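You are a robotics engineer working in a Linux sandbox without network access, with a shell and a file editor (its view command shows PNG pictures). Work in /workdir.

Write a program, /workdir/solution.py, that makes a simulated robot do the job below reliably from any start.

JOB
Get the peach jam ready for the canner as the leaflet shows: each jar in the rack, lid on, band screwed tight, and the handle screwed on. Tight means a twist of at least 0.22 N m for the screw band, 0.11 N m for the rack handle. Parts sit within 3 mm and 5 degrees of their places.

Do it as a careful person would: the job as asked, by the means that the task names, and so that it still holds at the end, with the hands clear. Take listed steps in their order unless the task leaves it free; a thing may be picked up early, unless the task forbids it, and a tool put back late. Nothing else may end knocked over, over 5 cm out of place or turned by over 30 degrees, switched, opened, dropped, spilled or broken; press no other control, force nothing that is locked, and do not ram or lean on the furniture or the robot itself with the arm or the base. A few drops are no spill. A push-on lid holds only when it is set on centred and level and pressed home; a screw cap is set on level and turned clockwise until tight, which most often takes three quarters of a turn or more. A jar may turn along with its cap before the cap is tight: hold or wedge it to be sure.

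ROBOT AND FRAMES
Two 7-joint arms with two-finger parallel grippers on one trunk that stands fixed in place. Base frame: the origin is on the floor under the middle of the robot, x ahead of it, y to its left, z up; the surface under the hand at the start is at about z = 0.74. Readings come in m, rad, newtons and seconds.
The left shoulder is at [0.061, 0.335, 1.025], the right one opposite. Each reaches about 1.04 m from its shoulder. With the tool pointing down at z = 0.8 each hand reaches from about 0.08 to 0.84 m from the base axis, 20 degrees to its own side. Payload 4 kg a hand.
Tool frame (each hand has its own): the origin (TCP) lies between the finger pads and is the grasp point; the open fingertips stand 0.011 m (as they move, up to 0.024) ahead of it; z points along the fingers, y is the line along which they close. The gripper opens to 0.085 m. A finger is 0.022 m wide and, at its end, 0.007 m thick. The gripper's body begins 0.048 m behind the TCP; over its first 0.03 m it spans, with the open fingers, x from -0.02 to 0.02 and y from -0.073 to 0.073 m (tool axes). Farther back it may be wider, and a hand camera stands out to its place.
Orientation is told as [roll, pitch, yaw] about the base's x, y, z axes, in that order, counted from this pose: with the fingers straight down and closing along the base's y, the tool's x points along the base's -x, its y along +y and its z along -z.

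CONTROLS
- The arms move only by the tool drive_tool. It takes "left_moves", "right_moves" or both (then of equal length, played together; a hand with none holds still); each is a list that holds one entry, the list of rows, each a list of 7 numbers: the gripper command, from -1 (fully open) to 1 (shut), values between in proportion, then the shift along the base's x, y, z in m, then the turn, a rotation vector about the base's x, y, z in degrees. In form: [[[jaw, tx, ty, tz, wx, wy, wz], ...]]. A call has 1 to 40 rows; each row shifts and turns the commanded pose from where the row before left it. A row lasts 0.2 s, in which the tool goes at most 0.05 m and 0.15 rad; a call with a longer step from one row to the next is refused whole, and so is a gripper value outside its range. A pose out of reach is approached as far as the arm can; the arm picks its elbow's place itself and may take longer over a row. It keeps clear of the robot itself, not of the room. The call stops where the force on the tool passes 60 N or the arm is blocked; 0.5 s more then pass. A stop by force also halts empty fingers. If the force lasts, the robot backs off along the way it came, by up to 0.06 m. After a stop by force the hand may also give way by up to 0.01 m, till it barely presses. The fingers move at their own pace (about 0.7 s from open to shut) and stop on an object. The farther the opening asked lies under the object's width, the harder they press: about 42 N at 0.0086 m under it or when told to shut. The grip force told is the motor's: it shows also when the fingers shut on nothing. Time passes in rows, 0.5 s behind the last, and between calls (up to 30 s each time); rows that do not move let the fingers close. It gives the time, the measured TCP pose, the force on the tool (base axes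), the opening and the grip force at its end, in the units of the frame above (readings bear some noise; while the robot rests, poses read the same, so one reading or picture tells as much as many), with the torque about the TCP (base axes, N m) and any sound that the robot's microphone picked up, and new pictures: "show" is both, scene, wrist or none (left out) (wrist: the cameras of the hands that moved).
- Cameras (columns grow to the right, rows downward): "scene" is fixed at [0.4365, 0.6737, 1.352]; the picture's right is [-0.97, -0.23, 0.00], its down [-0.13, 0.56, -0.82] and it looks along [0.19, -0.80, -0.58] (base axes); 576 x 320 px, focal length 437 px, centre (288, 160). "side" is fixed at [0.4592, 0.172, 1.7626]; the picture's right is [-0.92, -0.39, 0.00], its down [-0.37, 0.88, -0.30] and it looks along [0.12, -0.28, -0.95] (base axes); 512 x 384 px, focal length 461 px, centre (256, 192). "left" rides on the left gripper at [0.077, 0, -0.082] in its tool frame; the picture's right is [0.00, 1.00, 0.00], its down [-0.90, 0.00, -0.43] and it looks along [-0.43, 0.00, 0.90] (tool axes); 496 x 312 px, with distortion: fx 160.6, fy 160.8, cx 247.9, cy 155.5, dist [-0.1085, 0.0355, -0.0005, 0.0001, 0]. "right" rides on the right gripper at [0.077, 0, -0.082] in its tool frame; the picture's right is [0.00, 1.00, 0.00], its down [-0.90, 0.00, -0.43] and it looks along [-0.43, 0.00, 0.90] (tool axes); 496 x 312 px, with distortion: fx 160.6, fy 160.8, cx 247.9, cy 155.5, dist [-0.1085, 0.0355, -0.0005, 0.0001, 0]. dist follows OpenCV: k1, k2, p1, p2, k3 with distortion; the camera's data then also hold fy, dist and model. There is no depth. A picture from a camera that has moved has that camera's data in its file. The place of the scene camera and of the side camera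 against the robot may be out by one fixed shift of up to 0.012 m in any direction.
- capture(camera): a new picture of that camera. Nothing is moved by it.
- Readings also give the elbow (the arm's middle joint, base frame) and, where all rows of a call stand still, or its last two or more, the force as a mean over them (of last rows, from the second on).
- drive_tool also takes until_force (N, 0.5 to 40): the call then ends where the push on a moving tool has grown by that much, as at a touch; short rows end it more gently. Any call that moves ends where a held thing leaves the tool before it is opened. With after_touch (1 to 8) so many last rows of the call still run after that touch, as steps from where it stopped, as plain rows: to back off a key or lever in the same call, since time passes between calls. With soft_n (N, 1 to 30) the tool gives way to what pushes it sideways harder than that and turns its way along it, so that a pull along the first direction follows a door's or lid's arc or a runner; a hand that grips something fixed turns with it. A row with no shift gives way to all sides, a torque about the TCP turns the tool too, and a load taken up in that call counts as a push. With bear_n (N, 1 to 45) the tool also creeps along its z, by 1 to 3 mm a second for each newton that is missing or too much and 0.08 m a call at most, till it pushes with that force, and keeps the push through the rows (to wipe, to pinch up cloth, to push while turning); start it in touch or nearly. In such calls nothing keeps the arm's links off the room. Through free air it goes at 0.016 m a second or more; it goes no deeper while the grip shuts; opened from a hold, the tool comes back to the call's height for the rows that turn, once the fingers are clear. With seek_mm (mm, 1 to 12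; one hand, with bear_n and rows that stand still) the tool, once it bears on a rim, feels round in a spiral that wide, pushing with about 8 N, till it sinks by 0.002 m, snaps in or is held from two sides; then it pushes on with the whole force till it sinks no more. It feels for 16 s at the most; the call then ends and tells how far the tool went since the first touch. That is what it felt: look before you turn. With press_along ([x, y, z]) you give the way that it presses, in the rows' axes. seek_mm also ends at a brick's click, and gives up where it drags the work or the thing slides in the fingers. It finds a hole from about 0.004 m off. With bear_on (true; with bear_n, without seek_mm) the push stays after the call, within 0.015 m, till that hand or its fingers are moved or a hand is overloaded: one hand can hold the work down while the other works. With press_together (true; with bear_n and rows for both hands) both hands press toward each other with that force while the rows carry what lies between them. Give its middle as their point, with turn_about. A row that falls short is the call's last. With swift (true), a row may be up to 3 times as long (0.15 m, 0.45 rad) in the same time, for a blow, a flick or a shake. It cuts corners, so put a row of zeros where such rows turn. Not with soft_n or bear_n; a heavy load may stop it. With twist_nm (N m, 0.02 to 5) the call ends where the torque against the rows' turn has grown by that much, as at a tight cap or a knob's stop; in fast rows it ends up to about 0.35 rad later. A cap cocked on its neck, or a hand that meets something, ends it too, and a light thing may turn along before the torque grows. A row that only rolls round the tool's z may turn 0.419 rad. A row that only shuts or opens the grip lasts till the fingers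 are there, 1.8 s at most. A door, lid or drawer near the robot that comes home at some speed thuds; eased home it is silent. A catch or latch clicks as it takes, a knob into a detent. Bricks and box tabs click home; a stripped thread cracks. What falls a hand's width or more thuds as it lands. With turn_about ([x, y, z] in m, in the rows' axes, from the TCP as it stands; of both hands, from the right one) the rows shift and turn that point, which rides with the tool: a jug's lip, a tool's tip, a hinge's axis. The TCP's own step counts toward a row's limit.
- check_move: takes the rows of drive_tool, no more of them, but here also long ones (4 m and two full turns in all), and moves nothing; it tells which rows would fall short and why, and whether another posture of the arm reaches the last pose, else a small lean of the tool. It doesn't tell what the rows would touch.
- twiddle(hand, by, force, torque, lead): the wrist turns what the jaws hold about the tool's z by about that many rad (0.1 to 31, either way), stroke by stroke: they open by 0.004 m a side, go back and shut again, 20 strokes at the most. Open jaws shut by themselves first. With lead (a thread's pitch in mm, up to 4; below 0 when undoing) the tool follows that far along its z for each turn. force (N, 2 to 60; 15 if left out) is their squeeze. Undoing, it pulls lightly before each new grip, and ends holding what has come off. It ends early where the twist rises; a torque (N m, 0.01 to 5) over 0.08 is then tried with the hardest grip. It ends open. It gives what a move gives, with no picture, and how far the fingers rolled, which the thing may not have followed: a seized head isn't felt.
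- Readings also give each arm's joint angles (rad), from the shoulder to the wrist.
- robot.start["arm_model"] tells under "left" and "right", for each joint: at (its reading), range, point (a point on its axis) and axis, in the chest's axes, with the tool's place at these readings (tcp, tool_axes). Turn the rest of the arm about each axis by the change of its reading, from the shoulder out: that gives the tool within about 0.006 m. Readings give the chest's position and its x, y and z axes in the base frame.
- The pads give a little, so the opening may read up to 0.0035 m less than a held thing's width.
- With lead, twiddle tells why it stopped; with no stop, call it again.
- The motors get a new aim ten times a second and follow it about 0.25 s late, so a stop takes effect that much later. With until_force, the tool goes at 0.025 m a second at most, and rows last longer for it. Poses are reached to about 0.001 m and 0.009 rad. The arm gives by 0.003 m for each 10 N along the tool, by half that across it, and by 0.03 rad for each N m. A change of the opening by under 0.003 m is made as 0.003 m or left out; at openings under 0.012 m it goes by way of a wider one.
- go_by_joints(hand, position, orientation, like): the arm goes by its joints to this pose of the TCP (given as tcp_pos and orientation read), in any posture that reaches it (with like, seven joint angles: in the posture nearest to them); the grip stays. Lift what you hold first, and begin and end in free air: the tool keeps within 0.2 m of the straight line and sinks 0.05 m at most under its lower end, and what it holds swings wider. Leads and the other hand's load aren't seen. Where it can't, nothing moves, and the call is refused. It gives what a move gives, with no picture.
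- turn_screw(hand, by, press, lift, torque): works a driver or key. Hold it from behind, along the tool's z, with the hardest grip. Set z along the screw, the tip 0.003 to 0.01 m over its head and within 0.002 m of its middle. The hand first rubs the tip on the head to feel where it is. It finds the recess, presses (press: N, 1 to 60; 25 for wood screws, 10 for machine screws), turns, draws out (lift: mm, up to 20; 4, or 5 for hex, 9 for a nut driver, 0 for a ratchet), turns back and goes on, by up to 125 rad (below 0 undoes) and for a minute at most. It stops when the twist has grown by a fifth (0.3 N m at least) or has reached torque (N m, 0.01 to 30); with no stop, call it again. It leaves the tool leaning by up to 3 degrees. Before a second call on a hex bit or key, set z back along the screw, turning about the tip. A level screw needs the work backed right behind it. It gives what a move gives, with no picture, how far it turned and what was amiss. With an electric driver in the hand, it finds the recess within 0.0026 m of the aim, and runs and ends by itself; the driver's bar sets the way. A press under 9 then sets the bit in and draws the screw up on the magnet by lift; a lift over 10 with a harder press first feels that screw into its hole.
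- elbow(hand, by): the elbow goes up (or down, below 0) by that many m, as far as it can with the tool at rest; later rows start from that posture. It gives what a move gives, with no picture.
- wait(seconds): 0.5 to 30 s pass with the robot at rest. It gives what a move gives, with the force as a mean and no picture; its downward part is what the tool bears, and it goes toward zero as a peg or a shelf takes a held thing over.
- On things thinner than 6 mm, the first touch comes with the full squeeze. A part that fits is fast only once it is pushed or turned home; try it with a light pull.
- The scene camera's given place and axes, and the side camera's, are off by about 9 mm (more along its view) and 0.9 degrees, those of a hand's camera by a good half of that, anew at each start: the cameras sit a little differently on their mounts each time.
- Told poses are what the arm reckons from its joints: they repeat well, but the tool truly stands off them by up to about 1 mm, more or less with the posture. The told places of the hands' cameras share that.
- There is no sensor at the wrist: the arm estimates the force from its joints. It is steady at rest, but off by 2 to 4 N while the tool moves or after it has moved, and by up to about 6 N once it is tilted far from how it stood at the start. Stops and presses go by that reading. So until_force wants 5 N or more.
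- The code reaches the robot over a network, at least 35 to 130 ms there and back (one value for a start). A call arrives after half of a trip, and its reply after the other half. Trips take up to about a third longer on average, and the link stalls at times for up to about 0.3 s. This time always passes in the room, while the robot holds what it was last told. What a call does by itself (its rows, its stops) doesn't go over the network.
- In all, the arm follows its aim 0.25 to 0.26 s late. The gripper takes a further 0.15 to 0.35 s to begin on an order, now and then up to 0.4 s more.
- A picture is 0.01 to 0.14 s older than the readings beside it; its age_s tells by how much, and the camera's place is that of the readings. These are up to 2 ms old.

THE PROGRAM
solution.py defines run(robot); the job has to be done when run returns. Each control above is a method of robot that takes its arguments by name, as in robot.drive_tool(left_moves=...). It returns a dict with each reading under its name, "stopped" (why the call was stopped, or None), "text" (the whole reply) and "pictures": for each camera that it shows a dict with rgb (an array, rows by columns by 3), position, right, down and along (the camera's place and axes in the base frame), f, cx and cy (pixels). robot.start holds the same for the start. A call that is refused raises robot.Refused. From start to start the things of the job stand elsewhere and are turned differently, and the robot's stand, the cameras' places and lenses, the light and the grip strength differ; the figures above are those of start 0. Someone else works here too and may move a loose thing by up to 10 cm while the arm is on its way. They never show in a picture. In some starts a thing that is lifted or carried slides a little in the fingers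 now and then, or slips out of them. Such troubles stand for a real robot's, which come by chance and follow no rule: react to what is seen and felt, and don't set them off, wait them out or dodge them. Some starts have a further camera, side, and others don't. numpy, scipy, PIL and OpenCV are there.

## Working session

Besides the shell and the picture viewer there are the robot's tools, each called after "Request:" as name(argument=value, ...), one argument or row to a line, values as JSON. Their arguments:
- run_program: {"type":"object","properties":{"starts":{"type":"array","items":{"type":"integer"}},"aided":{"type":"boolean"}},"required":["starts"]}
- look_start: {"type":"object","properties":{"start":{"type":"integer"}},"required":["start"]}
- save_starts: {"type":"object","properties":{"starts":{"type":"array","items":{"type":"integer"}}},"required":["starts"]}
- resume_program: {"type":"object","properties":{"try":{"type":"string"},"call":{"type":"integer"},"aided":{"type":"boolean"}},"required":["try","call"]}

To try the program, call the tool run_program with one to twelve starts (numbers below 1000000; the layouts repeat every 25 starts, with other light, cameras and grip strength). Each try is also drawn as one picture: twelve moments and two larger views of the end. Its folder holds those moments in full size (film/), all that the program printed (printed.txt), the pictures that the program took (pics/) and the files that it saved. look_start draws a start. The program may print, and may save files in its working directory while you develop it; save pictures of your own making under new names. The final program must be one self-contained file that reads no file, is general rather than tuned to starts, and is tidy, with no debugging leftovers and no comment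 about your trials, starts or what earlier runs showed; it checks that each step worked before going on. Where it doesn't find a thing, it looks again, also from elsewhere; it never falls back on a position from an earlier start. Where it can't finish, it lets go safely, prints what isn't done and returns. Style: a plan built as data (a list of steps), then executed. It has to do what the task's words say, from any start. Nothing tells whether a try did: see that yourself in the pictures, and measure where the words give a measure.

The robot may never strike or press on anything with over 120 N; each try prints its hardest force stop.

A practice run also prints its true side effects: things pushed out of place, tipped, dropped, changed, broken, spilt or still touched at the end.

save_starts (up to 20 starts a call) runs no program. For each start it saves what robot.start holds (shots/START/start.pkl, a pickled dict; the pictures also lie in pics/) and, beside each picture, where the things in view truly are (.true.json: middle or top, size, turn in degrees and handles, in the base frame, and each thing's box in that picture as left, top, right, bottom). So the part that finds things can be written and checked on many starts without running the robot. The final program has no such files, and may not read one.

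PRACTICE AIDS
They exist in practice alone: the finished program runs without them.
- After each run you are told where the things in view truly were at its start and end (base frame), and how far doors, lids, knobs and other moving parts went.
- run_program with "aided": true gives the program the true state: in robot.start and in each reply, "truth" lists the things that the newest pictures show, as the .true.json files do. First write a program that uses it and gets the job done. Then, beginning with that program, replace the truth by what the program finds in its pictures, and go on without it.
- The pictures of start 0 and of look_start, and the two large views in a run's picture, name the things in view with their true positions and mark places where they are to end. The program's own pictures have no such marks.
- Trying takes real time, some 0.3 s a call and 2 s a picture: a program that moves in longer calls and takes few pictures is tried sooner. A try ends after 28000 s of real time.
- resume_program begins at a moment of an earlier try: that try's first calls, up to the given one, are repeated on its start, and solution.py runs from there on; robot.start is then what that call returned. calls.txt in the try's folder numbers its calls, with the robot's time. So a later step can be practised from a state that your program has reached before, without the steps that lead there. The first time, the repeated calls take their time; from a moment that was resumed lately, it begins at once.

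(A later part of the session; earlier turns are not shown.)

```bash
cd /workdir && cat src/30_camera.py
```

```text
# ---------------------------------------------------------------------------
# Pictures of the hands' cameras
# ---------------------------------------------------------------------------

FAINT = 0.06


def contrast(change, colour):
    """A change of colour as a share of the brightness, with mere shading counted less than a change of hue."""
    hue = unit(colour + 1.0)
    shading = hue * (change * hue).sum(axis=-1, keepdims=True)
    return (change - 0.7 * shading) / (colour.mean(axis=-1, keepdims=True) + 30.0)


def warmth(colour):
    """About 0.1 for metal and paper, 0.4 for wood and over 1 for jam."""
    return np.log((colour[..., 0] + 8.0) / (colour[..., 2] + 8.0))


@lru_cache(maxsize=4)
def pixel_rays(lens, rows, columns):
    """The ray of each pixel, in the camera's frame."""
    fx, fy, cx, cy, *distortion = lens
    pixels = np.stack(np.meshgrid(np.arange(columns), np.arange(rows)), axis=-1).reshape(-1, 1, 2).astype(float)
    matrix = np.array([[fx, 0.0, cx], [0.0, fy, cy], [0.0, 0.0, 1.0]])
    flat = cv2.undistortPointsIter(pixels, matrix, np.array(distortion), None, None, (cv2.TERM_CRITERIA_COUNT, 20, 0.0))
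    return np.dstack([flat.reshape(rows, columns, 2), np.ones((rows, columns))]).astype(np.float32)


def camera_in_tool(mount):
    """The camera's place and axes in the tool's frame; mount is its shift and turn from where it should be."""
    return CAMERA_PLACE + CAMERA_AXES @ mount[:3], CAMERA_AXES @ Rotation.from_rotvec(mount[3:]).as_matrix()


@lru_cache(maxsize=32)
def hand_outline(lens, rows, columns, mount, opening):
    """The pixels that show the hand itself."""
    place, axes = camera_in_tool(np.array(mount))
    inverse = 1.0 / (pixel_rays(lens, rows, columns) @ axes.T.astype(np.float32) + 1e-9)
    covered = np.zeros((rows, columns), bool)
    for span in gripper_spans(opening):
        low, high = [(span[:, end] - place).astype(np.float32) * inverse for end in (0, 1)]
        covered |= np.maximum(np.minimum(low, high).max(axis=2), 0.0) < np.maximum(low, high).min(axis=2)
    return covered


class View:
    """A picture, and the place from which it was taken."""

    def __init__(self, picture, pose, opening, mount, cast):
        self.lens = (picture["f"], picture["fy"], picture["cx"] - 0.5, picture["cy"] - 0.5, *picture["dist"])
        self.rgb = (picture["rgb"] * np.exp(cast * np.array([-0.5, 0.0, 0.5]))).astype(np.float32)
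        self.pose = pose
        self.remount(mount)
        self.hand = hand_outline(self.lens, *self.rgb.shape[:2], tuple(mount), round(opening, 3))
        self.hide([])

    def remount(self, mount):
        place, axes = camera_in_tool(mount)
        self.place, self.axes = self.pose.to_base(place), self.pose.axes @ axes

    def hide(self, parts):
        """Leave out the pixels that show the hand or these parts."""
        covered = self.hand.astype(np.uint8)
        for part in parts:
            cv2.fillConvexPoly(covered, cv2.convexHull(self.project(part.points()).round().astype(np.int32)), 1)
        self.clear = 1.0 - cv2.dilate(covered, np.ones((5, 5), np.uint8)).astype(np.float32)

    def project(self, points):
        fx, fy, cx, cy, k1, k2, p1, p2, k3 = self.lens
        local = (points - self.place) @ self.axes
        x, y = [np.clip(local[..., k] / np.maximum(local[..., 2], 1e-4), -4.0, 4.0) for k in (0, 1)]
        square = x * x + y * y
        gain = 1.0 + square * (k1 + square * (k2 + square * k3))
        return np.stack([cx + fx * (x * gain + 2.0 * p1 * x * y + p2 * (square + 2.0 * x * x)),
                         cy + fy * (y * gain + p1 * (square + 2.0 * y * y) + 2.0 * p2 * x * y)], axis=-1)

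    def onto(self, point, z):
        """Where the ray through a point meets this height."""
        return self.place + (point - self.place) * (z - self.place[2]) / (point[2] - self.place[2])

    def middle(self, z):
        """The point at this height that shows in the middle of the picture."""
        return self.onto(self.place + self.axes[:, 2], z)

    def at_pixels(self, pixels):
        """The colours at a table of pixels, and which of them are in clear view."""
        pixels = pixels.astype(np.float32)
        colours = cv2.remap(self.rgb, pixels, None, cv2.INTER_CUBIC, borderMode=cv2.BORDER_REPLICATE)
        return np.maximum(colours, 0.0), cv2.remap(self.clear, pixels, None, cv2.INTER_LINEAR) > 0.99

    def sample(self, points):
        return self.at_pixels(self.project(points))

    def edges_near(self, points, tangents, span):
        """For each point of a curve: the edge within span pixels of it, its normal, and how plain it is."""
        pixels = self.project(points)
        normals = unit(self.project(points + 1e-4 * tangents) - pixels) @ [[0.0, 1.0], [-1.0, 0.0]]
        offsets = np.arange(-span - 1.0, span + 1.05, 0.1)
        colours, clear = self.at_pixels(pixels[:, None] + normals[:, None] * offsets[:, None])
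        colours = cv2.GaussianBlur(colours, (0, 0), sigmaX=2.0, sigmaY=0.6)
        slope = np.linalg.norm(contrast(colours[:, 15:] - colours[:, :-15], colours.mean(axis=1, keepdims=True)), axis=2)
        offsets = offsets[:-15] + 0.75
        crests = np.zeros_like(slope)
        crests[:, 1:-1] = slope[:, 1:-1] * (slope[:, 1:-1] >= np.maximum(slope[:, :-2], slope[:, 2:]))
        best = (np.sqrt(crests) * np.exp(-0.5 * (offsets / span) ** 2)).argmax(axis=1)
        strength = crests[np.arange(len(best)), best] ** 2
        plain = np.where(clear.all(axis=1), strength / (strength + FAINT ** 2), np.nan)
        return pixels + normals * offsets[best, None], normals, plain


def snap(view, outline, leeway, spans):
    """Fit a curve to the edges in a picture, looking for them within ever smaller spans of pixels.

    outline(x) gives the curve's points and tangents; leeway tells how far from zero each x is
    expected. Tells the best x, and the share of the curve in view that then lies on an edge.
    """
    def misses(x):
        return ((view.project(outline(x)[0]) - edges) * normals).sum(axis=1)

    def costs(x):
        miss = misses(x)
        return np.concatenate([np.sqrt(weights * np.log1p((miss / 0.5) ** 2)) * np.sign(miss), x / leeway])

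    x = np.zeros(len(leeway))
    for span in spans:
        edges, normals, plain = view.edges_near(*outline(x), span)
        weights = np.nan_to_num(plain)
        x = least_squares(costs, x, x_scale=leeway, ftol=1e-4).x
    in_view = max(np.isfinite(plain).sum(), 0.4 * len(plain))
    return x, float((weights * (np.abs(misses(x)) < 0.6)).sum() / in_view)


class Plan:
    """A picture redrawn as a map of a level square; rows run along x and columns along y."""

    def __init__(self, view, centre, half, step):
        ticks = np.arange(-round(half / step), round(half / step) + 1) * step
        self.corner, self.step = centre - [ticks[-1], ticks[-1], 0.0], step
        self.points = centre + np.dstack([*np.meshgrid(ticks, ticks, indexing="ij"), np.zeros((len(ticks),) * 2)])
        self.rgb, self.clear = view.sample(self.points)

    def at(self, row, column):
        return self.corner + np.array([row, column, 0.0]) * self.step

    def disc(self, radius):
        size = 2 * round(radius / self.step) + 1
        return cv2.getStructuringElement(cv2.MORPH_ELLIPSE, (size, size))

    def blurred(self, image, sigma):
        return cv2.GaussianBlur(image.astype(np.float32), (0, 0), sigma / self.step)

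    def stencil(self, offsets, weights=1.0):
        """A kernel that takes the weighted mean over these offsets."""
        cells = np.round(offsets[:, :2] / self.step).astype(int)
        reach = np.abs(cells).max()
        kernel = np.zeros((2 * reach + 1,) * 2, np.float32)
        np.add.at(kernel, tuple((cells + reach).T), weights / np.float32(len(cells)))
        return kernel

    def grain(self, sigma):
        """The direction of the edge at each spot, as a complex number of twice its angle, near 1 for a plain edge."""
        colour = self.blurred(self.rgb, sigma)
        slopes = [contrast(2.5 * sigma * slope, colour) for slope in np.gradient(colour, self.step, axis=(0, 1))]
        doubled = (slopes[0] + 1j * slopes[1]) ** 2
        return doubled.sum(axis=2) / (np.abs(doubled).sum(axis=2) + FAINT ** 2) * self.clear

    def support(self, grain, offsets, normals):
        """For a curve shifted to each spot: the share of it that lies on edges of the right direction."""
        doubled = (normals[:, 0] + 1j * normals[:, 1]) ** 2
        agreement = sum(correlate(part(grain), self.stencil(offsets, part(doubled))) for part in (np.real, np.imag))
        return agreement / np.maximum(correlate(self.clear, self.stencil(offsets)), 0.6)

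    def peaks(self, score, least, spacing):
        """The places and heights of the score's peaks, the highest first."""
        rows, columns = np.nonzero((score >= cv2.dilate(score, self.disc(spacing))) & (score > least))
        return sorted(((self.at(*cell), float(score[cell])) for cell in zip(rows, columns)), key=lambda peak: -peak[1])

    def best(self, scores):
        """For pairs of a label and a map of scores: each top score, its place and its label; the highest first."""
        tops = [(float(score.max()), self.at(*np.unravel_index(score.argmax(), score.shape)), label)
                for label, score in scores]
        return sorted(tops, key=lambda top: -top[0])


def correlate(image, kernel):
    return cv2.filter2D(image.astype(np.float32), -1, kernel, borderType=cv2.BORDER_CONSTANT)


# ---------------------------------------------------------------------------
# Seeing the rack
# ---------------------------------------------------------------------------

def darkness(plan):
    """How much darker each spot is than what lies round it, for spots the size of the rack's holes."""
    grey = plan.rgb.mean(axis=2)
    around = cv2.morphologyEx(grey, cv2.MORPH_CLOSE, plan.disc(0.007))
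    return (around - grey) / (around + 5.0) * plan.clear


def see_holes(view, centre):
    """The middles of the round, dark spots that may be holes of a rack at this place."""
    plan = Plan(view, centre, Rack.RADIUS + 0.012, 0.0005)
    dark = darkness(plan)
    spots = (dark > np.maximum(0.5 * cv2.dilate(dark, plan.disc(0.003)), 0.2)).astype(np.uint8)
    count, labels, stats, middles = cv2.connectedComponentsWithStats(spots)
    clear = cv2.erode(plan.clear.astype(np.uint8), plan.disc(0.001))
    holes = []
    for label in range(1, count):
        if 0.6 < stats[label, cv2.CC_STAT_AREA] * plan.step ** 2 / (np.pi * Rack.HOLE_RADIUS ** 2) < 1.6:
            cells = np.nonzero(labels == label)
            narrow, wide = np.linalg.eigvalsh(np.cov(cells))
            if wide < 1.5 * narrow and clear[cells].all():
                holes.append(plan.at(*middles[label][::-1]))
    return np.array(holes).reshape(-1, 3)


def fit_rack(view, rack):
    """The rack's exact place from a rough one, with the holes that agree on it and their numbers."""
    holes = see_holes(view, rack.centre) @ [1.0, 1j, 0.0]
    pattern = Rack(np.zeros(3), 0.0).holes() @ [1.0, 1j, 0.0]
    centre, turn = complex(*rack.centre[:2]), np.exp(1j * np.radians(rack.yaw))
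    for within in (0.006, 0.004, 0.0025, 0.002):
        gaps = np.abs(holes[:, None] - (centre + turn * pattern))
        near = gaps.min(axis=1) < within
        if near.sum() < 5:
            return rack, [], []
        seen, numbers = holes[near], gaps.argmin(axis=1)[near]
        turn, centre = np.linalg.lstsq(np.vander(pattern[numbers], 2), seen, rcond=None)[0]
    turn /= abs(turn)
    centre = (seen - turn * pattern[numbers]).mean()
    rack = Rack(np.array([centre.real, centre.imag, RACK_FLOOR]), rack.yaw + wrapped(np.angle(turn, deg=True) - rack.yaw))
    return rack, np.array([[hole.real, hole.imag, RACK_FLOOR] for hole in seen]), numbers


def find_rack(view, around, reach, near_yaw=0.0):
    """The rack, by the pattern of its holes, within reach of a place; or None."""
    plan = Plan(view, at_height(around, RACK_FLOOR), reach + Rack.RADIUS, 0.0015)
    dark = darkness(plan)
    spots = np.minimum(plan.blurred(dark, 0.0025) - plan.blurred(dark, 0.005), 0.15)
    guesses = plan.best((yaw, correlate(spots, plan.stencil(Rack(np.zeros(3), yaw).holes())))
                        for yaw in near_yaw + np.arange(-45.0, 45.0, 2.5))
    fits = [fit_rack(view, Rack(centre, yaw)) for _, centre, yaw in guesses[:3]]
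    rack, holes, _ = max(fits, key=lambda fit: len(fit[1]))
    return rack if len(holes) >= 12 else None


def track_rack(view, rack):
    """The rack, looked for first where it was; or None."""
    near, holes, _ = fit_rack(view, rack)
    if len(holes) >= 8 and apart(near.centre, rack.centre) < 0.004 and abs(near.yaw - rack.yaw) < 3.0:
        return near
    return find_rack(view, rack.centre, 0.11, rack.yaw)


def fit_mount(views, rack):
    """How the camera sits on the hand, and where the rack is, so that all views agree on the holes."""
    def placed(x):
        return Rack(rack.centre + [x[6], x[7], 0.0], rack.yaw + np.degrees(x[8]))

    def misses(x):
        for view in views:
            view.remount(x[:6])
        holes = placed(x).holes()
        return np.concatenate([view.project(holes[numbers]) - pixels for view, pixels, numbers in sightings]).ravel()

    x = np.zeros(9)
    for needed in (2, len(views) - 1):
        racks = [(view, find_rack(view, placed(x).centre, 0.03, rack.yaw)) for view in views]
        fits = [(view, *fit_rack(view, seen)[1:]) for view, seen in racks if seen]
        sightings = [(view, view.project(holes), numbers) for view, holes, numbers in fits if len(holes)]
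        if len(sightings) < needed:
            raise Trouble("the rack's holes are not to be seen")
        x = least_squares(misses, x, loss="soft_l1", f_scale=0.3, x_scale=0.001).x
    if max(np.median(np.abs(miss)) for miss in np.array_split(misses(x), 2 * len(sightings))) > 1.0:
        raise Trouble("the views of the rack do not agree")
    return x[:6], placed(x)


def colour_cast(views, rack):
    """How much warmer the rack's bare steel looks in these views than it does in plain light."""
    steel = np.array([rack.centre + radius * spokes(UP, 60) for radius in (0.015, 0.034, 0.054, 0.074)])
    samples = [view.sample(steel) for view in views]
    return float(np.mean([np.median(warmth(colours[clear])) for colours, clear in samples if clear.any()])) - 0.1
```

```bash
cd /workdir && cat src/32_parts.py src/40_bench.py
```

```text
# ---------------------------------------------------------------------------
# Seeing the board and the leaflet
# ---------------------------------------------------------------------------

def square_outline(half, yaw):
    """Points on the sides of a level square round the origin, and the outward normals there."""
    steps = np.linspace(-0.92, 0.92, 40)[:, None] * half
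    sides = [yaw + 90.0 * k for k in range(4)]
    return (np.vstack([half * heading(side) + steps * heading(side + 90.0) for side in sides]),
            np.repeat([heading(side) for side in sides], len(steps), axis=0))


def see_board(view):
    """The likeliest place of the board in a picture from above, by its square rim; and how plainly it shows."""
    plan = Plan(view, view.middle(BOARD_RIM), 0.2 + Board.HALF, 0.0025)
    grain = plan.grain(0.003)
    support, centre, yaw = plan.best((yaw, plan.support(grain, *square_outline(Board.HALF, yaw)))
                                     for yaw in np.arange(-45.0, 45.0, 2.5))[0]

    def outline(x):
        points, normals = square_outline(Board.HALF + x[3], yaw + x[2])
        return centre + [x[0], x[1], 0.0] + points, np.cross(UP, normals)

    x, fit = snap(view, outline, np.array([0.005, 0.005, 2.0, 0.001]), (2.0, 1.5))
    return Board(centre + [x[0], x[1], 0.0], yaw + x[2]), (support + fit) / 2


def find_leaflet(views, rack):
    """The leaflet behind the rack, by its lower edge: a long line with wood before it and paper behind; or None."""
    paper = 0.0
    for view in views:
        plan = Plan(view, at_height(rack.centre + [0.15, 0.0, 0.0], TABLE), 0.15 + LEAFLET_HALF, 0.003)
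        white = (warmth(plan.rgb) < 0.28) & (plan.rgb.mean(axis=2) > 0.7 * np.median(view.rgb))
        paper = paper + np.where(white, 1.0, -1.0) * plan.clear
    steps = np.linspace(-LEAFLET_HALF, LEAFLET_HALF, 140)[:, None]
    depths = np.array([-0.012, -0.008, -0.003, 0.003, 0.006, 0.009])

    def score(facing):
        offsets = np.vstack([depth * heading(facing) + steps * heading(facing + 90.0) for depth in depths])
        return correlate(np.sign(paper), plan.stencil(offsets, np.repeat(np.sign(depths), len(steps))))

    support, middle, facing = plan.best((facing, score(facing)) for facing in np.arange(-30.0, 31.0, 1.0))[0]
    return leaflet_solid(middle, facing) if support > 0.5 else None


# ---------------------------------------------------------------------------
# Seeing round parts that stand upright
# ---------------------------------------------------------------------------

# The circles that show on each kind, as (radius, height over the foot, degrees of arc round the far side).
RIMS = {JAR: ((0.0215, 0.0535, 360.0),),
        LID: ((0.0256, 0.003, 360.0),),
        BAND: ((0.0208, 0.014, 360.0), (0.0275, 0.0135, 220.0)),
        HANDLE: ((0.0155, 0.111, 360.0),)}
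JAM_BOTTOM = (-0.0244, 0.005, 140.0)    # a radius below 0 stands for the near side
GOOD_FIT = 0.45
FAINT_FIT = 0.3


def rims_shown(view, part):
    sight = part.foot - view.place
    from_close_by = np.linalg.norm(sight) < 0.18 and np.hypot(*sight[:2]) > 0.04
    return RIMS[part.kind] + ((JAM_BOTTOM,) if part.kind is JAR and from_close_by else ())


def rim_outline(view, part, rims, swell=0.0):
    """Points on these circles of a part, and the tangents there."""
    away = unit(np.cross(part.axis, np.cross(part.foot - view.place, part.axis)))
    points, tangents = [], []
    for radius, height, arc in rims:
        angles = np.radians(np.arange(2.5 - arc / 2, arc / 2, 5.0))[:, None]
        out = np.cos(angles) * away + np.sin(angles) * np.cross(part.axis, away)
        points.append(part.along(height) + (radius + swell) * out)
        tangents.append(np.cross(part.axis, out))
    return np.vstack(points), np.vstack(tangents)


def rim_peaks(view, kind, foot, reach, least):
    """Upright parts that may stand within reach of a foot and level with it, each with its support."""
    middle = foot + UP * RIMS[kind][0][1]
    pixel = min(np.linalg.norm(middle - view.place) / view.lens[0], 0.0018)
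    plan = Plan(view, middle, reach + 0.032, max(0.5 * pixel, reach / 250.0))
    out = spokes(UP, 180)
    score = plan.support(plan.grain(0.8 * pixel), np.vstack([radius * out for radius, _, _ in RIMS[kind]]),
                         np.vstack([out for _ in RIMS[kind]]))
    return [(Part(kind, at_height(place, foot[2])), support)
            for place, support in plan.peaks(score, least, 0.004) if apart(place, foot) < reach]


def fit_upright(view, part):
    """An upright part of known height, fitted to the edges near it; and how well it fits."""
    def moved(x):
        return Part(part.kind, part.foot + [x[0], x[1], 0.0], part.axis)

    rims, leeway = rims_shown(view, part), np.array([0.005, 0.005, 0.0001])
    x, fit = snap(view, lambda x: rim_outline(view, moved(x), rims, x[2]), leeway, (1.5, 1.2))
    return moved(x), fit


def nudged(part, pivot, shift, turn):
    """The part after a shift, and a turn about the point at this height on its axis."""
    axis = Rotation.from_rotvec(turn, degrees=True).apply(part.axis)
    return Part(part.kind, part.along(pivot) + shift - axis * pivot, axis)


def fit_free(view, part, shifts, turns):
    """A part that may have slid or tipped, fitted to the edges near it; and how well it fits.

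    The shifts and turns are the ways in which it may be off, each as long as is to be expected.
    """
    def moved(x):
        return nudged(part, part.kind.height, x[:len(shifts)] @ shifts, x[len(shifts):] @ turns)

    rims, leeway = rims_shown(view, part), np.ones(len(shifts) + len(turns))
    x, fit = snap(view, lambda x: rim_outline(view, moved(x), rims), leeway, (2.0, 1.5, 1.2))
    return moved(x), fit


def looks_like(view, part):
    """Whether the part is in clear view, with the colours of its kind inside, on and round its rim."""
    radius, height, _ = RIMS[part.kind][0]
    tones = []
    for shares, least in (((0.2, 0.45, 0.7), 0.95), ((1.1, 1.2), 0.7), ((1.55, 1.7), 0.4)):
        colours, clear = view.sample(np.array([part.along(height) + radius * share * spokes(UP, 32) for share in shares]))
        if clear.mean() < least:
            return False
        tones.append((np.median(warmth(colours[clear])), np.median(colours[clear])))
    (inner_warmth, inner_light), (rim_warmth, rim_light), (outer_warmth, outer_light) = tones
    jam = inner_warmth > 0.85 and inner_light > 30.0
    bare = inner_warmth < 0.3 and outer_warmth > inner_warmth + 0.12
    return {JAR: jam,
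            LID: bare and inner_light > 0.65 * outer_light,
            HANDLE: bare and inner_light < 0.75 * outer_light,
            BAND: not jam and not bare and (rim_warmth > 0.5 or rim_light > 1.2 * inner_light)}[part.kind]


def see_upright(view, scene, around, reach):
    """The loose parts that stand within reach of a place, each with how plainly it shows."""
    sightings = []
    for kind, level in ((JAR, TRAY_FLOOR), (LID, PEG_TOP - 0.006), (BAND, TRAY_FLOOR), (HANDLE, TRAY_FLOOR)):
        height = RIMS[kind][0][1]
        if view.place[2] < level + height + 0.06:
            continue
        for part, support in rim_peaks(view, kind, at_height(around, level), reach, 0.5)[:16]:
            rest = scene.rest_for(kind, part.foot)
            part.foot = at_height(view.onto(part.along(height), rest + height), rest)
            if scene.is_open_table(part.foot) and angle_between(view.place - part.top, UP) < 55.0:
                part, fit = fit_upright(view, part)
                if support + fit > 1.15 and looks_like(view, part):
                    sightings.append((part, (support + fit) / 2))
    return sightings


def take_stock(sightings, scene, least):
    """Fill the scene with the most credible of the sightings, as far as parts are missing there."""
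    def credit(part, plainness):
        agreeing = sum(other.kind is part.kind and np.linalg.norm(other.top - part.top) < 0.008
                       for other, _ in sightings if other is not part)
        return plainness + 0.1 * min(agreeing, 2) - 0.12 * scene.is_unusual(part)

    scene.strays = []
    scene.loose = [part for part in scene.loose if apart(part.foot, scene.rack.centre) < Rack.RADIUS]
    for part, plainness in sorted(sightings, key=lambda sighting: -credit(*sighting)):
        if credit(part, plainness) > least and scene.missing(part.kind) > 0 and not scene.loose_near(part):
            scene.loose.append(part)


def warmth_on(view, part, radii, share=50):
    """The warmth that this share (in per cent) of some circles on a part's top stays under."""
    height = RIMS[part.kind][0][1]
    colours, clear = view.sample(np.array([part.along(height) + radius * spokes(UP, 32) for radius in radii]))
    return float(np.percentile(warmth(colours[clear]), share)) if clear.any() else np.nan


def is_there(view, part, fit):
    """Whether a part that fits so well is really there: it needs its jam, its bare face or its golden ring too."""
    face = warmth_on(view, part, (0.004, 0.01, 0.015))
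    if part.kind is LID:
        return fit > FAINT_FIT and face < 0.37
    if part.kind is BAND:
        over_jam = face > 0.6 and part.foot[2] > RING_TOP
        return fit > GOOD_FIT and not over_jam and warmth_on(view, part, (0.023, 0.0245), share=80) > 0.42
    return fit > GOOD_FIT and (part.kind is HANDLE or face > 0.6)


def measure(view, part, within=0.004):
    """A part that should be about here, as the picture shows it; or None."""
    guesses = [part] + [guess for guess, _ in rim_peaks(view, part.kind, part.foot, within, 0.3)]
    seen, fit = max((fit_upright(view, guess) for guess in guesses),
                    key=lambda entry: entry[1] - 20.0 * apart(entry[0].foot, part.foot))
    return seen if is_there(view, seen, fit) and apart(seen.foot, part.foot) < within else None


def measure_freely(view, part, leeway):
    """A part between the fingers that may be higher or lower than thought, or tipped, or aside by about leeway."""
    def merit(seen, fit):
        shift = (seen.top - part.top) / [leeway, leeway, 0.008]
        return fit + 0.06 * (seen is steady) - 0.05 * np.linalg.norm(shift)

    steady, steady_fit = fit_upright(view, part)
    if merit(steady, steady_fit) > 0.85:
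        return steady
    hinge, guesses = view.pose.axes[:, 1], [steady]
    for rise in (0.0, -0.004, 0.004, -0.008, 0.008, -0.012):
        guesses += [guess for guess, _ in rim_peaks(view, part.kind, part.foot + UP * rise, 0.015, 0.3)
                    if abs((guess.foot - part.foot) @ hinge) < 0.003][:2]
    shifts = np.array([0.005 * np.cross(hinge, UP), 0.001 * hinge, 0.005 * UP])
    fits = [(steady, steady_fit)] + [fit_free(view, guess, shifts, 4.0 * hinge[None]) for guess in guesses]
    return max((entry for entry in fits if entry[1] > GOOD_FIT), key=lambda entry: merit(*entry), default=[None])[0]


# ---------------------------------------------------------------------------
# Seeing the handle
# ---------------------------------------------------------------------------

KNOB_MIDDLE = 0.105


def handle_outline(view, handle):
    """Points on the handle's outline and the tangents there: the sides of its pieces, and the rims of both ends."""
    points, tangents = [], []
    for radius, low, high in HANDLE.profile:
        sight = handle.along((low + high) / 2) - view.place
        side = unit(np.cross(handle.axis, sight))
        heights = np.arange(low + 0.003, high - 0.002, 0.002)[:, None]
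        for sign in (-1.0, 1.0):
            points.append(handle.along(heights) + sign * radius * side)
            tangents.append(np.tile(handle.axis, (len(heights), 1)))
        if radius > 0.008:
            onward = np.cross(side, handle.axis) * np.sign(-sight @ handle.axis)
            angles = np.radians(np.arange(-80.0, 81.0, 10.0))[:, None]
            for height, sign in ((low, -1.0), (high, 1.0)):
                out = sign * np.cos(angles) * onward + np.sin(angles) * side
                points.append(handle.along(height) + (radius - 0.0005) * out)
                tangents.append(np.cross(handle.axis, out))
    return np.vstack(points), np.vstack(tangents)


def fit_handle(view, handle, shifts, turns):
    """As fit_free, for the handle and those of its edges that the knob does not hide."""
    def moved(x):
        return nudged(handle, HANDLE.grip_height, x[:len(shifts)] @ shifts, x[len(shifts):] @ turns)

    points = handle_outline(view, handle)[0]
    off_knob = np.linalg.norm(np.cross(unit(points - view.place), handle.along(KNOB_MIDDLE) - view.place), axis=1)
    shown = (off_knob > 0.018) | ((points - handle.foot) @ handle.axis > KNOB_MIDDLE - 0.01)
    x, fit = snap(view, lambda x: [table[shown] for table in handle_outline(view, moved(x))],
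                  np.ones(len(shifts) + len(turns)), (3.0, 2.0, 1.5))
    return moved(x), fit


def measure_lying_handle(view, handle, scene):
    """The handle that lies about here with each end on what is under it, and how well it fits."""
    for _ in range(2):
        socket, knob = [view.onto(end, scene.floor_at(end) + radius)
                        for end, radius in ((handle.foot, 0.01), (handle.along(KNOB_MIDDLE), 0.016))]
        axis = unit(knob - socket)
        handle, fit = fit_handle(view, Part(HANDLE, knob - axis * KNOB_MIDDLE, axis),
                                 np.diag([0.005, 0.005, 0.0002]), np.diag([0.2, 0.2, 3.0]))
    return handle, fit


def shaft_support(view, handle):
    """The share of the shaft that shows as a strip of bare metal."""
    heights = np.linspace(0.004, 0.088, 22)[:, None]
    side = unit(np.cross(handle.axis, handle.foot - view.place))
    colours, clear = view.sample(np.array([handle.along(heights) + offset * side for offset in (0.0, -0.01, 0.01)]))
    middle, *sides = warmth(colours)
    return float((np.clip((np.minimum(*sides) - middle) / 0.12, 0.0, 1.0) * (middle > -0.2) * clear.all(axis=0)).mean())


def see_lying_handle(view, scene, around, reach):
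    """Where the handle may lie within reach of a place, by its black knob and bare shaft; with how plainly it shows."""
    plan = Plan(view, at_height(around, TABLE + 0.016), reach + 0.03, 0.002)
    grey = plan.rgb.mean(axis=2)
    dark = np.clip(2.0 - 2.0 * grey / (np.median(grey[plan.clear]) + 1.0), 0.0, 1.0)
    black = dark * (np.abs(warmth(plan.rgb) - 0.08) < 0.28) * plan.clear
    axes = [unit(heading(angle) + UP * 0.06) for angle in range(0, 360, 2)]
    sightings = []
    for spot, _ in plan.peaks(plan.blurred(black, 0.006) - plan.blurred(black, 0.02), 0.13, 0.008)[:16]:
        if scene.is_open_table(spot, margin=0.0):
            knob = view.onto(spot, scene.floor_at(spot) + 0.016)
            guess = max((Part(HANDLE, knob - axis * KNOB_MIDDLE, axis) for axis in axes),
                        key=lambda guess: shaft_support(view, guess))
            if shaft_support(view, guess) > 0.4:
                handle, fit = measure_lying_handle(view, guess, scene)
                if fit > GOOD_FIT and shaft_support(view, handle) > 0.65:
                    sightings.append((handle, fit + 0.3 * shaft_support(view, handle)))
    return sightings


def locate_handle(view, handle, scene):
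    """The loose handle that should be about here, as a close picture shows it; or None."""
    if handle.lean < 20.0:
        return measure(view, handle, within=0.012)
    seen, fit = measure_lying_handle(view, handle, scene)
    sightings = see_lying_handle(view, scene, handle.along(KNOB_MIDDLE), 0.05)
    if fit > 0.35 and shaft_support(view, seen) > 0.8:
        sightings.append((seen, fit + 0.3 * shaft_support(view, seen)))
    return max(sightings, key=lambda sighting: sighting[1])[0] if sightings else None


def see_loose(view, scene, around, reach):
    return see_upright(view, scene, around, reach) + see_lying_handle(view, scene, around, reach)


# ---------------------------------------------------------------------------
# Moving about and looking
# ---------------------------------------------------------------------------

TRAVEL_ROOM = 0.012
LOOK_HEIGHT = 0.065
STRAIGHT_DOWN = -25.5
HOME_JOINTS = [-0.35, 0.4, 0.0, 1.65, 0.0, 1.1, 0.5]
RACK_SPOTS = ((0.62, 0.08), (0.7, 0.16), (0.52, 0.04))
SURVEY_SPOTS = ((0.52, 0.28), (0.72, 0.24), (0.62, 0.42), (0.48, 0.1), (0.8, 0.36), (0.66, 0.08), (0.48, 0.46))
CALIBRATION_VIEWS = ((180.0, -25.0, 0.17, 0.0), (125.0, -12.0, 0.2, 0.06), (150.0, -40.0, 0.22, -0.07),
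                     (235.0, -15.0, 0.15, -0.03), (200.0, -35.0, 0.24, 0.1))


def looking_at(target, yaw, tilt, distance, aside=0.0):
    """The pose from which the hand's camera sees a target, so far to the right of its picture's middle."""
    return Pose.putting(CAMERA_PLACE + CAMERA_AXES @ [aside, -0.02, distance], target, yaw, tilt)


class Bench:
    """The two arms at the table, and what they know of it."""

    def __init__(self, robot):
        self.link = Link(robot)
        self.left, self.right = Arm(self.link, "left"), Arm(self.link, "right")
        self.scene = Scene()
        self.surveyed = False
        self.slot_in_work = None
        self.variation = 0.0    # how far the hand is turned from its usual way, so that a new attempt differs

    def other(self, arm):
        return self.right if arm is self.left else self.left

    def arms_for(self, place):
        """Both arms, the nearer one first."""
        return sorted((self.left, self.right), key=lambda arm: apart(arm.shoulder, place))

    def arms_at_hand(self):
        """Both arms, first the one that is out over the table."""
        return sorted((self.left, self.right), key=lambda arm: -apart(arm.pose.point, arm.home.point))

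    def route(self, arm, goal):
        """The corners of a way to the goal: up, across and down, as low as the things allow."""
        other = self.other(arm)
        solids = self.scene.solids() + self.scene.floors() + hand_solids(other.pose, other.width)
        start, points = arm.pose, arm.points()
        for height in np.arange(max(start.point[2], goal.point[2]), 1.2, 0.015):
            level = [start.raised_to(height), *between(start.raised_to(height), goal.raised_to(height))]
            level = [arm.within_reach(pose) for pose in level]
            if all(room_around(pose.to_base(points), solids, TRAVEL_ROOM) >= TRAVEL_ROOM for pose in level):
                return [*level, goal]
        raise Trouble(f"the {arm.side} hand has no free way")

    def travel(self, arm, goal):
        arm.go(*self.route(arm, goal))
        if not arm.is_at(goal, 0.004, 2.5):
            arm.go_exactly(goal)

    def rest(self, arm):
        """Take the hand off to its own side, and the arm back to its usual posture."""
        if np.linalg.norm(arm.pose.point - arm.home.point) > 0.02:
            arm.go(*self.route(arm, arm.home))
        if np.abs(arm.read("joint angles") - HOME_JOINTS).max() > 0.9:
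            self.unfold(arm)

    def unfold(self, arm):
        """Take the hand off to its own side, with the elbow up and the wrist unwound."""
        high = arm.home.raised(0.1)
        arm.go(arm.within_reach(arm.pose.raised_to(high.point[2])))
        arm.call("go_by_joints", high.yaw, hand=arm.side, position=high.point.tolist(),
                 orientation=[0.0, 0.0, float(np.radians(high.yaw))], like=HOME_JOINTS)
        arm.go(arm.home)

    def use(self, arm):
        self.rest(self.other(arm))
        return arm

    def look(self, arm):
        picture = self.link.call("capture", camera=arm.side)["pictures"][arm.side]
        return View(picture, arm.pose, arm.width, arm.mount, arm.cast)

    def look_from(self, arm, pose):
        """A picture from this pose, or from the nearest one over it that is free and in reach."""
        solids = self.scene.solids() + self.scene.floors()
        pose = arm.within_reach(pose)
        while room_around(pose.to_base(arm.points()), solids, TRAVEL_ROOM) < TRAVEL_ROOM:
            pose = arm.within_reach(pose.raised(0.01))
        self.travel(arm, pose)
        return self.look(arm)

    def overview(self, arm, spot):
        """A picture from high over a spot on the arm's own side."""
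        arm.opening = MAX_OPENING
        place = np.array([spot[0], spot[1] * arm.sign, TABLE])
        tilt = float(np.interp(spot[0], [0.5, 0.72], [-8.0, STRAIGHT_DOWN]))
        return self.look_from(self.use(arm), looking_at(place, 180.0 * arm.sign + self.variation / 4.0, tilt, 0.32))

    def best_pose(self, arm, poses, opening, solids, near_yaw, least=0.003):
        """Of the poses that the arm reaches, the one with most room and least turning; or None."""
        best, best_score = None, -np.inf
        for pose in poses:
            if arm.reaches(pose, pose.raised(LOOK_HEIGHT)) and clearance(pose, opening, self.scene.floors()) > 0.0005:
                room = min(clearance(pose.raised(up), opening, solids, 0.008) for up in (0.0, 0.02, 0.045))
                score = room * 1000.0 - abs(pose.yaw - near_yaw) / 50.0
                if room >= least and score > best_score:
                    best, best_score = pose, score
        return best

    def see_rack(self, view):
        rack = track_rack(view, self.scene.rack)
        if rack is None:
            raise Trouble("the rack is not where it was")
        self.scene.move_rack(rack)

    def find_rack(self):
        known = self.scene.rack
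        for spot, arm in product(RACK_SPOTS, (self.left, self.right)):
            view = self.overview(arm, spot)
            rack = track_rack(view, known) if known else find_rack(view, view.middle(RACK_FLOOR), 0.25)
            if rack:
                return self.scene.move_rack(rack)
        raise Trouble("the rack is not to be seen")

    def calibrate(self, arm):
        """Learn how the hand's camera sits on its mount, from pictures of the rack's holes."""
        self.use(arm).opening = MAX_OPENING
        views = [self.look_from(arm, looking_at(self.scene.rack.centre, yaw * arm.sign, tilt, distance, aside))
                 for yaw, tilt, distance, aside in CALIBRATION_VIEWS]
        arm.mount, rack = fit_mount(views, self.scene.rack)
        arm.cast += colour_cast(views, rack)
        self.scene.move_rack(rack)

    def find_board(self, views):
        """Find the board with the help of one more view, from straight above its likeliest place. Tells all views."""
        def likeliest(sightings):
            return max((entry for entry in sightings if self.scene.is_open_table(entry[0].centre, margin=0.08)),
                       key=lambda entry: entry[1], default=(None, 0.0))

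        board, plainness = likeliest(map(see_board, views))
        if board:
            arm = self.arms_for(board.centre)[0]
            views = [*views, self.overview(arm, (board.centre[0] - 0.02, board.centre[1] * arm.sign))]
            board, plainness = likeliest([(board, plainness), see_board(views[-1])])
        if plainness > 0.74:
            self.scene.board = board
        return views

    def survey(self):
        """Look the table over from above, and from more places for as long as parts are missing."""
        scene, arms, self.surveyed = self.scene, self.arms_at_hand(), True
        views = [self.overview(arm, spot) for arm in arms for spot in SURVEY_SPOTS[:2]]
        scene.leaflet = scene.leaflet or find_leaflet(views, scene.rack)
        views = self.find_board(views)
        sightings = [sighting for view in views for sighting in see_loose(view, scene, view.middle(TABLE), 0.32)]
        for spot in SURVEY_SPOTS[2:]:
            take_stock(sightings, scene, least=0.7)
            if not any(scene.missing(kind) for kind in (JAR, LID, BAND, HANDLE)):
                return
            for arm in self.arms_at_hand():
                view = self.overview(arm, spot)
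                sightings += see_loose(view, scene, view.middle(TABLE), 0.32)
        take_stock(sightings, scene, least=0.58)

    def note_neighbours(self, view, part):
        """Bring the places of the parts round this one up to date, and take note of any that are new here."""
        scene = self.scene
        for seen, plainness in see_loose(view, scene, part.foot, 0.11):
            known = scene.loose_near(seen)
            if plainness > 0.72 and not known:
                scene.strays.append(seen)
            elif plainness > 0.72 and known != [part] and len(known) == 1 and known[0].kind is seen.kind:
                known[0].foot, known[0].axis = seen.foot, seen.axis
```

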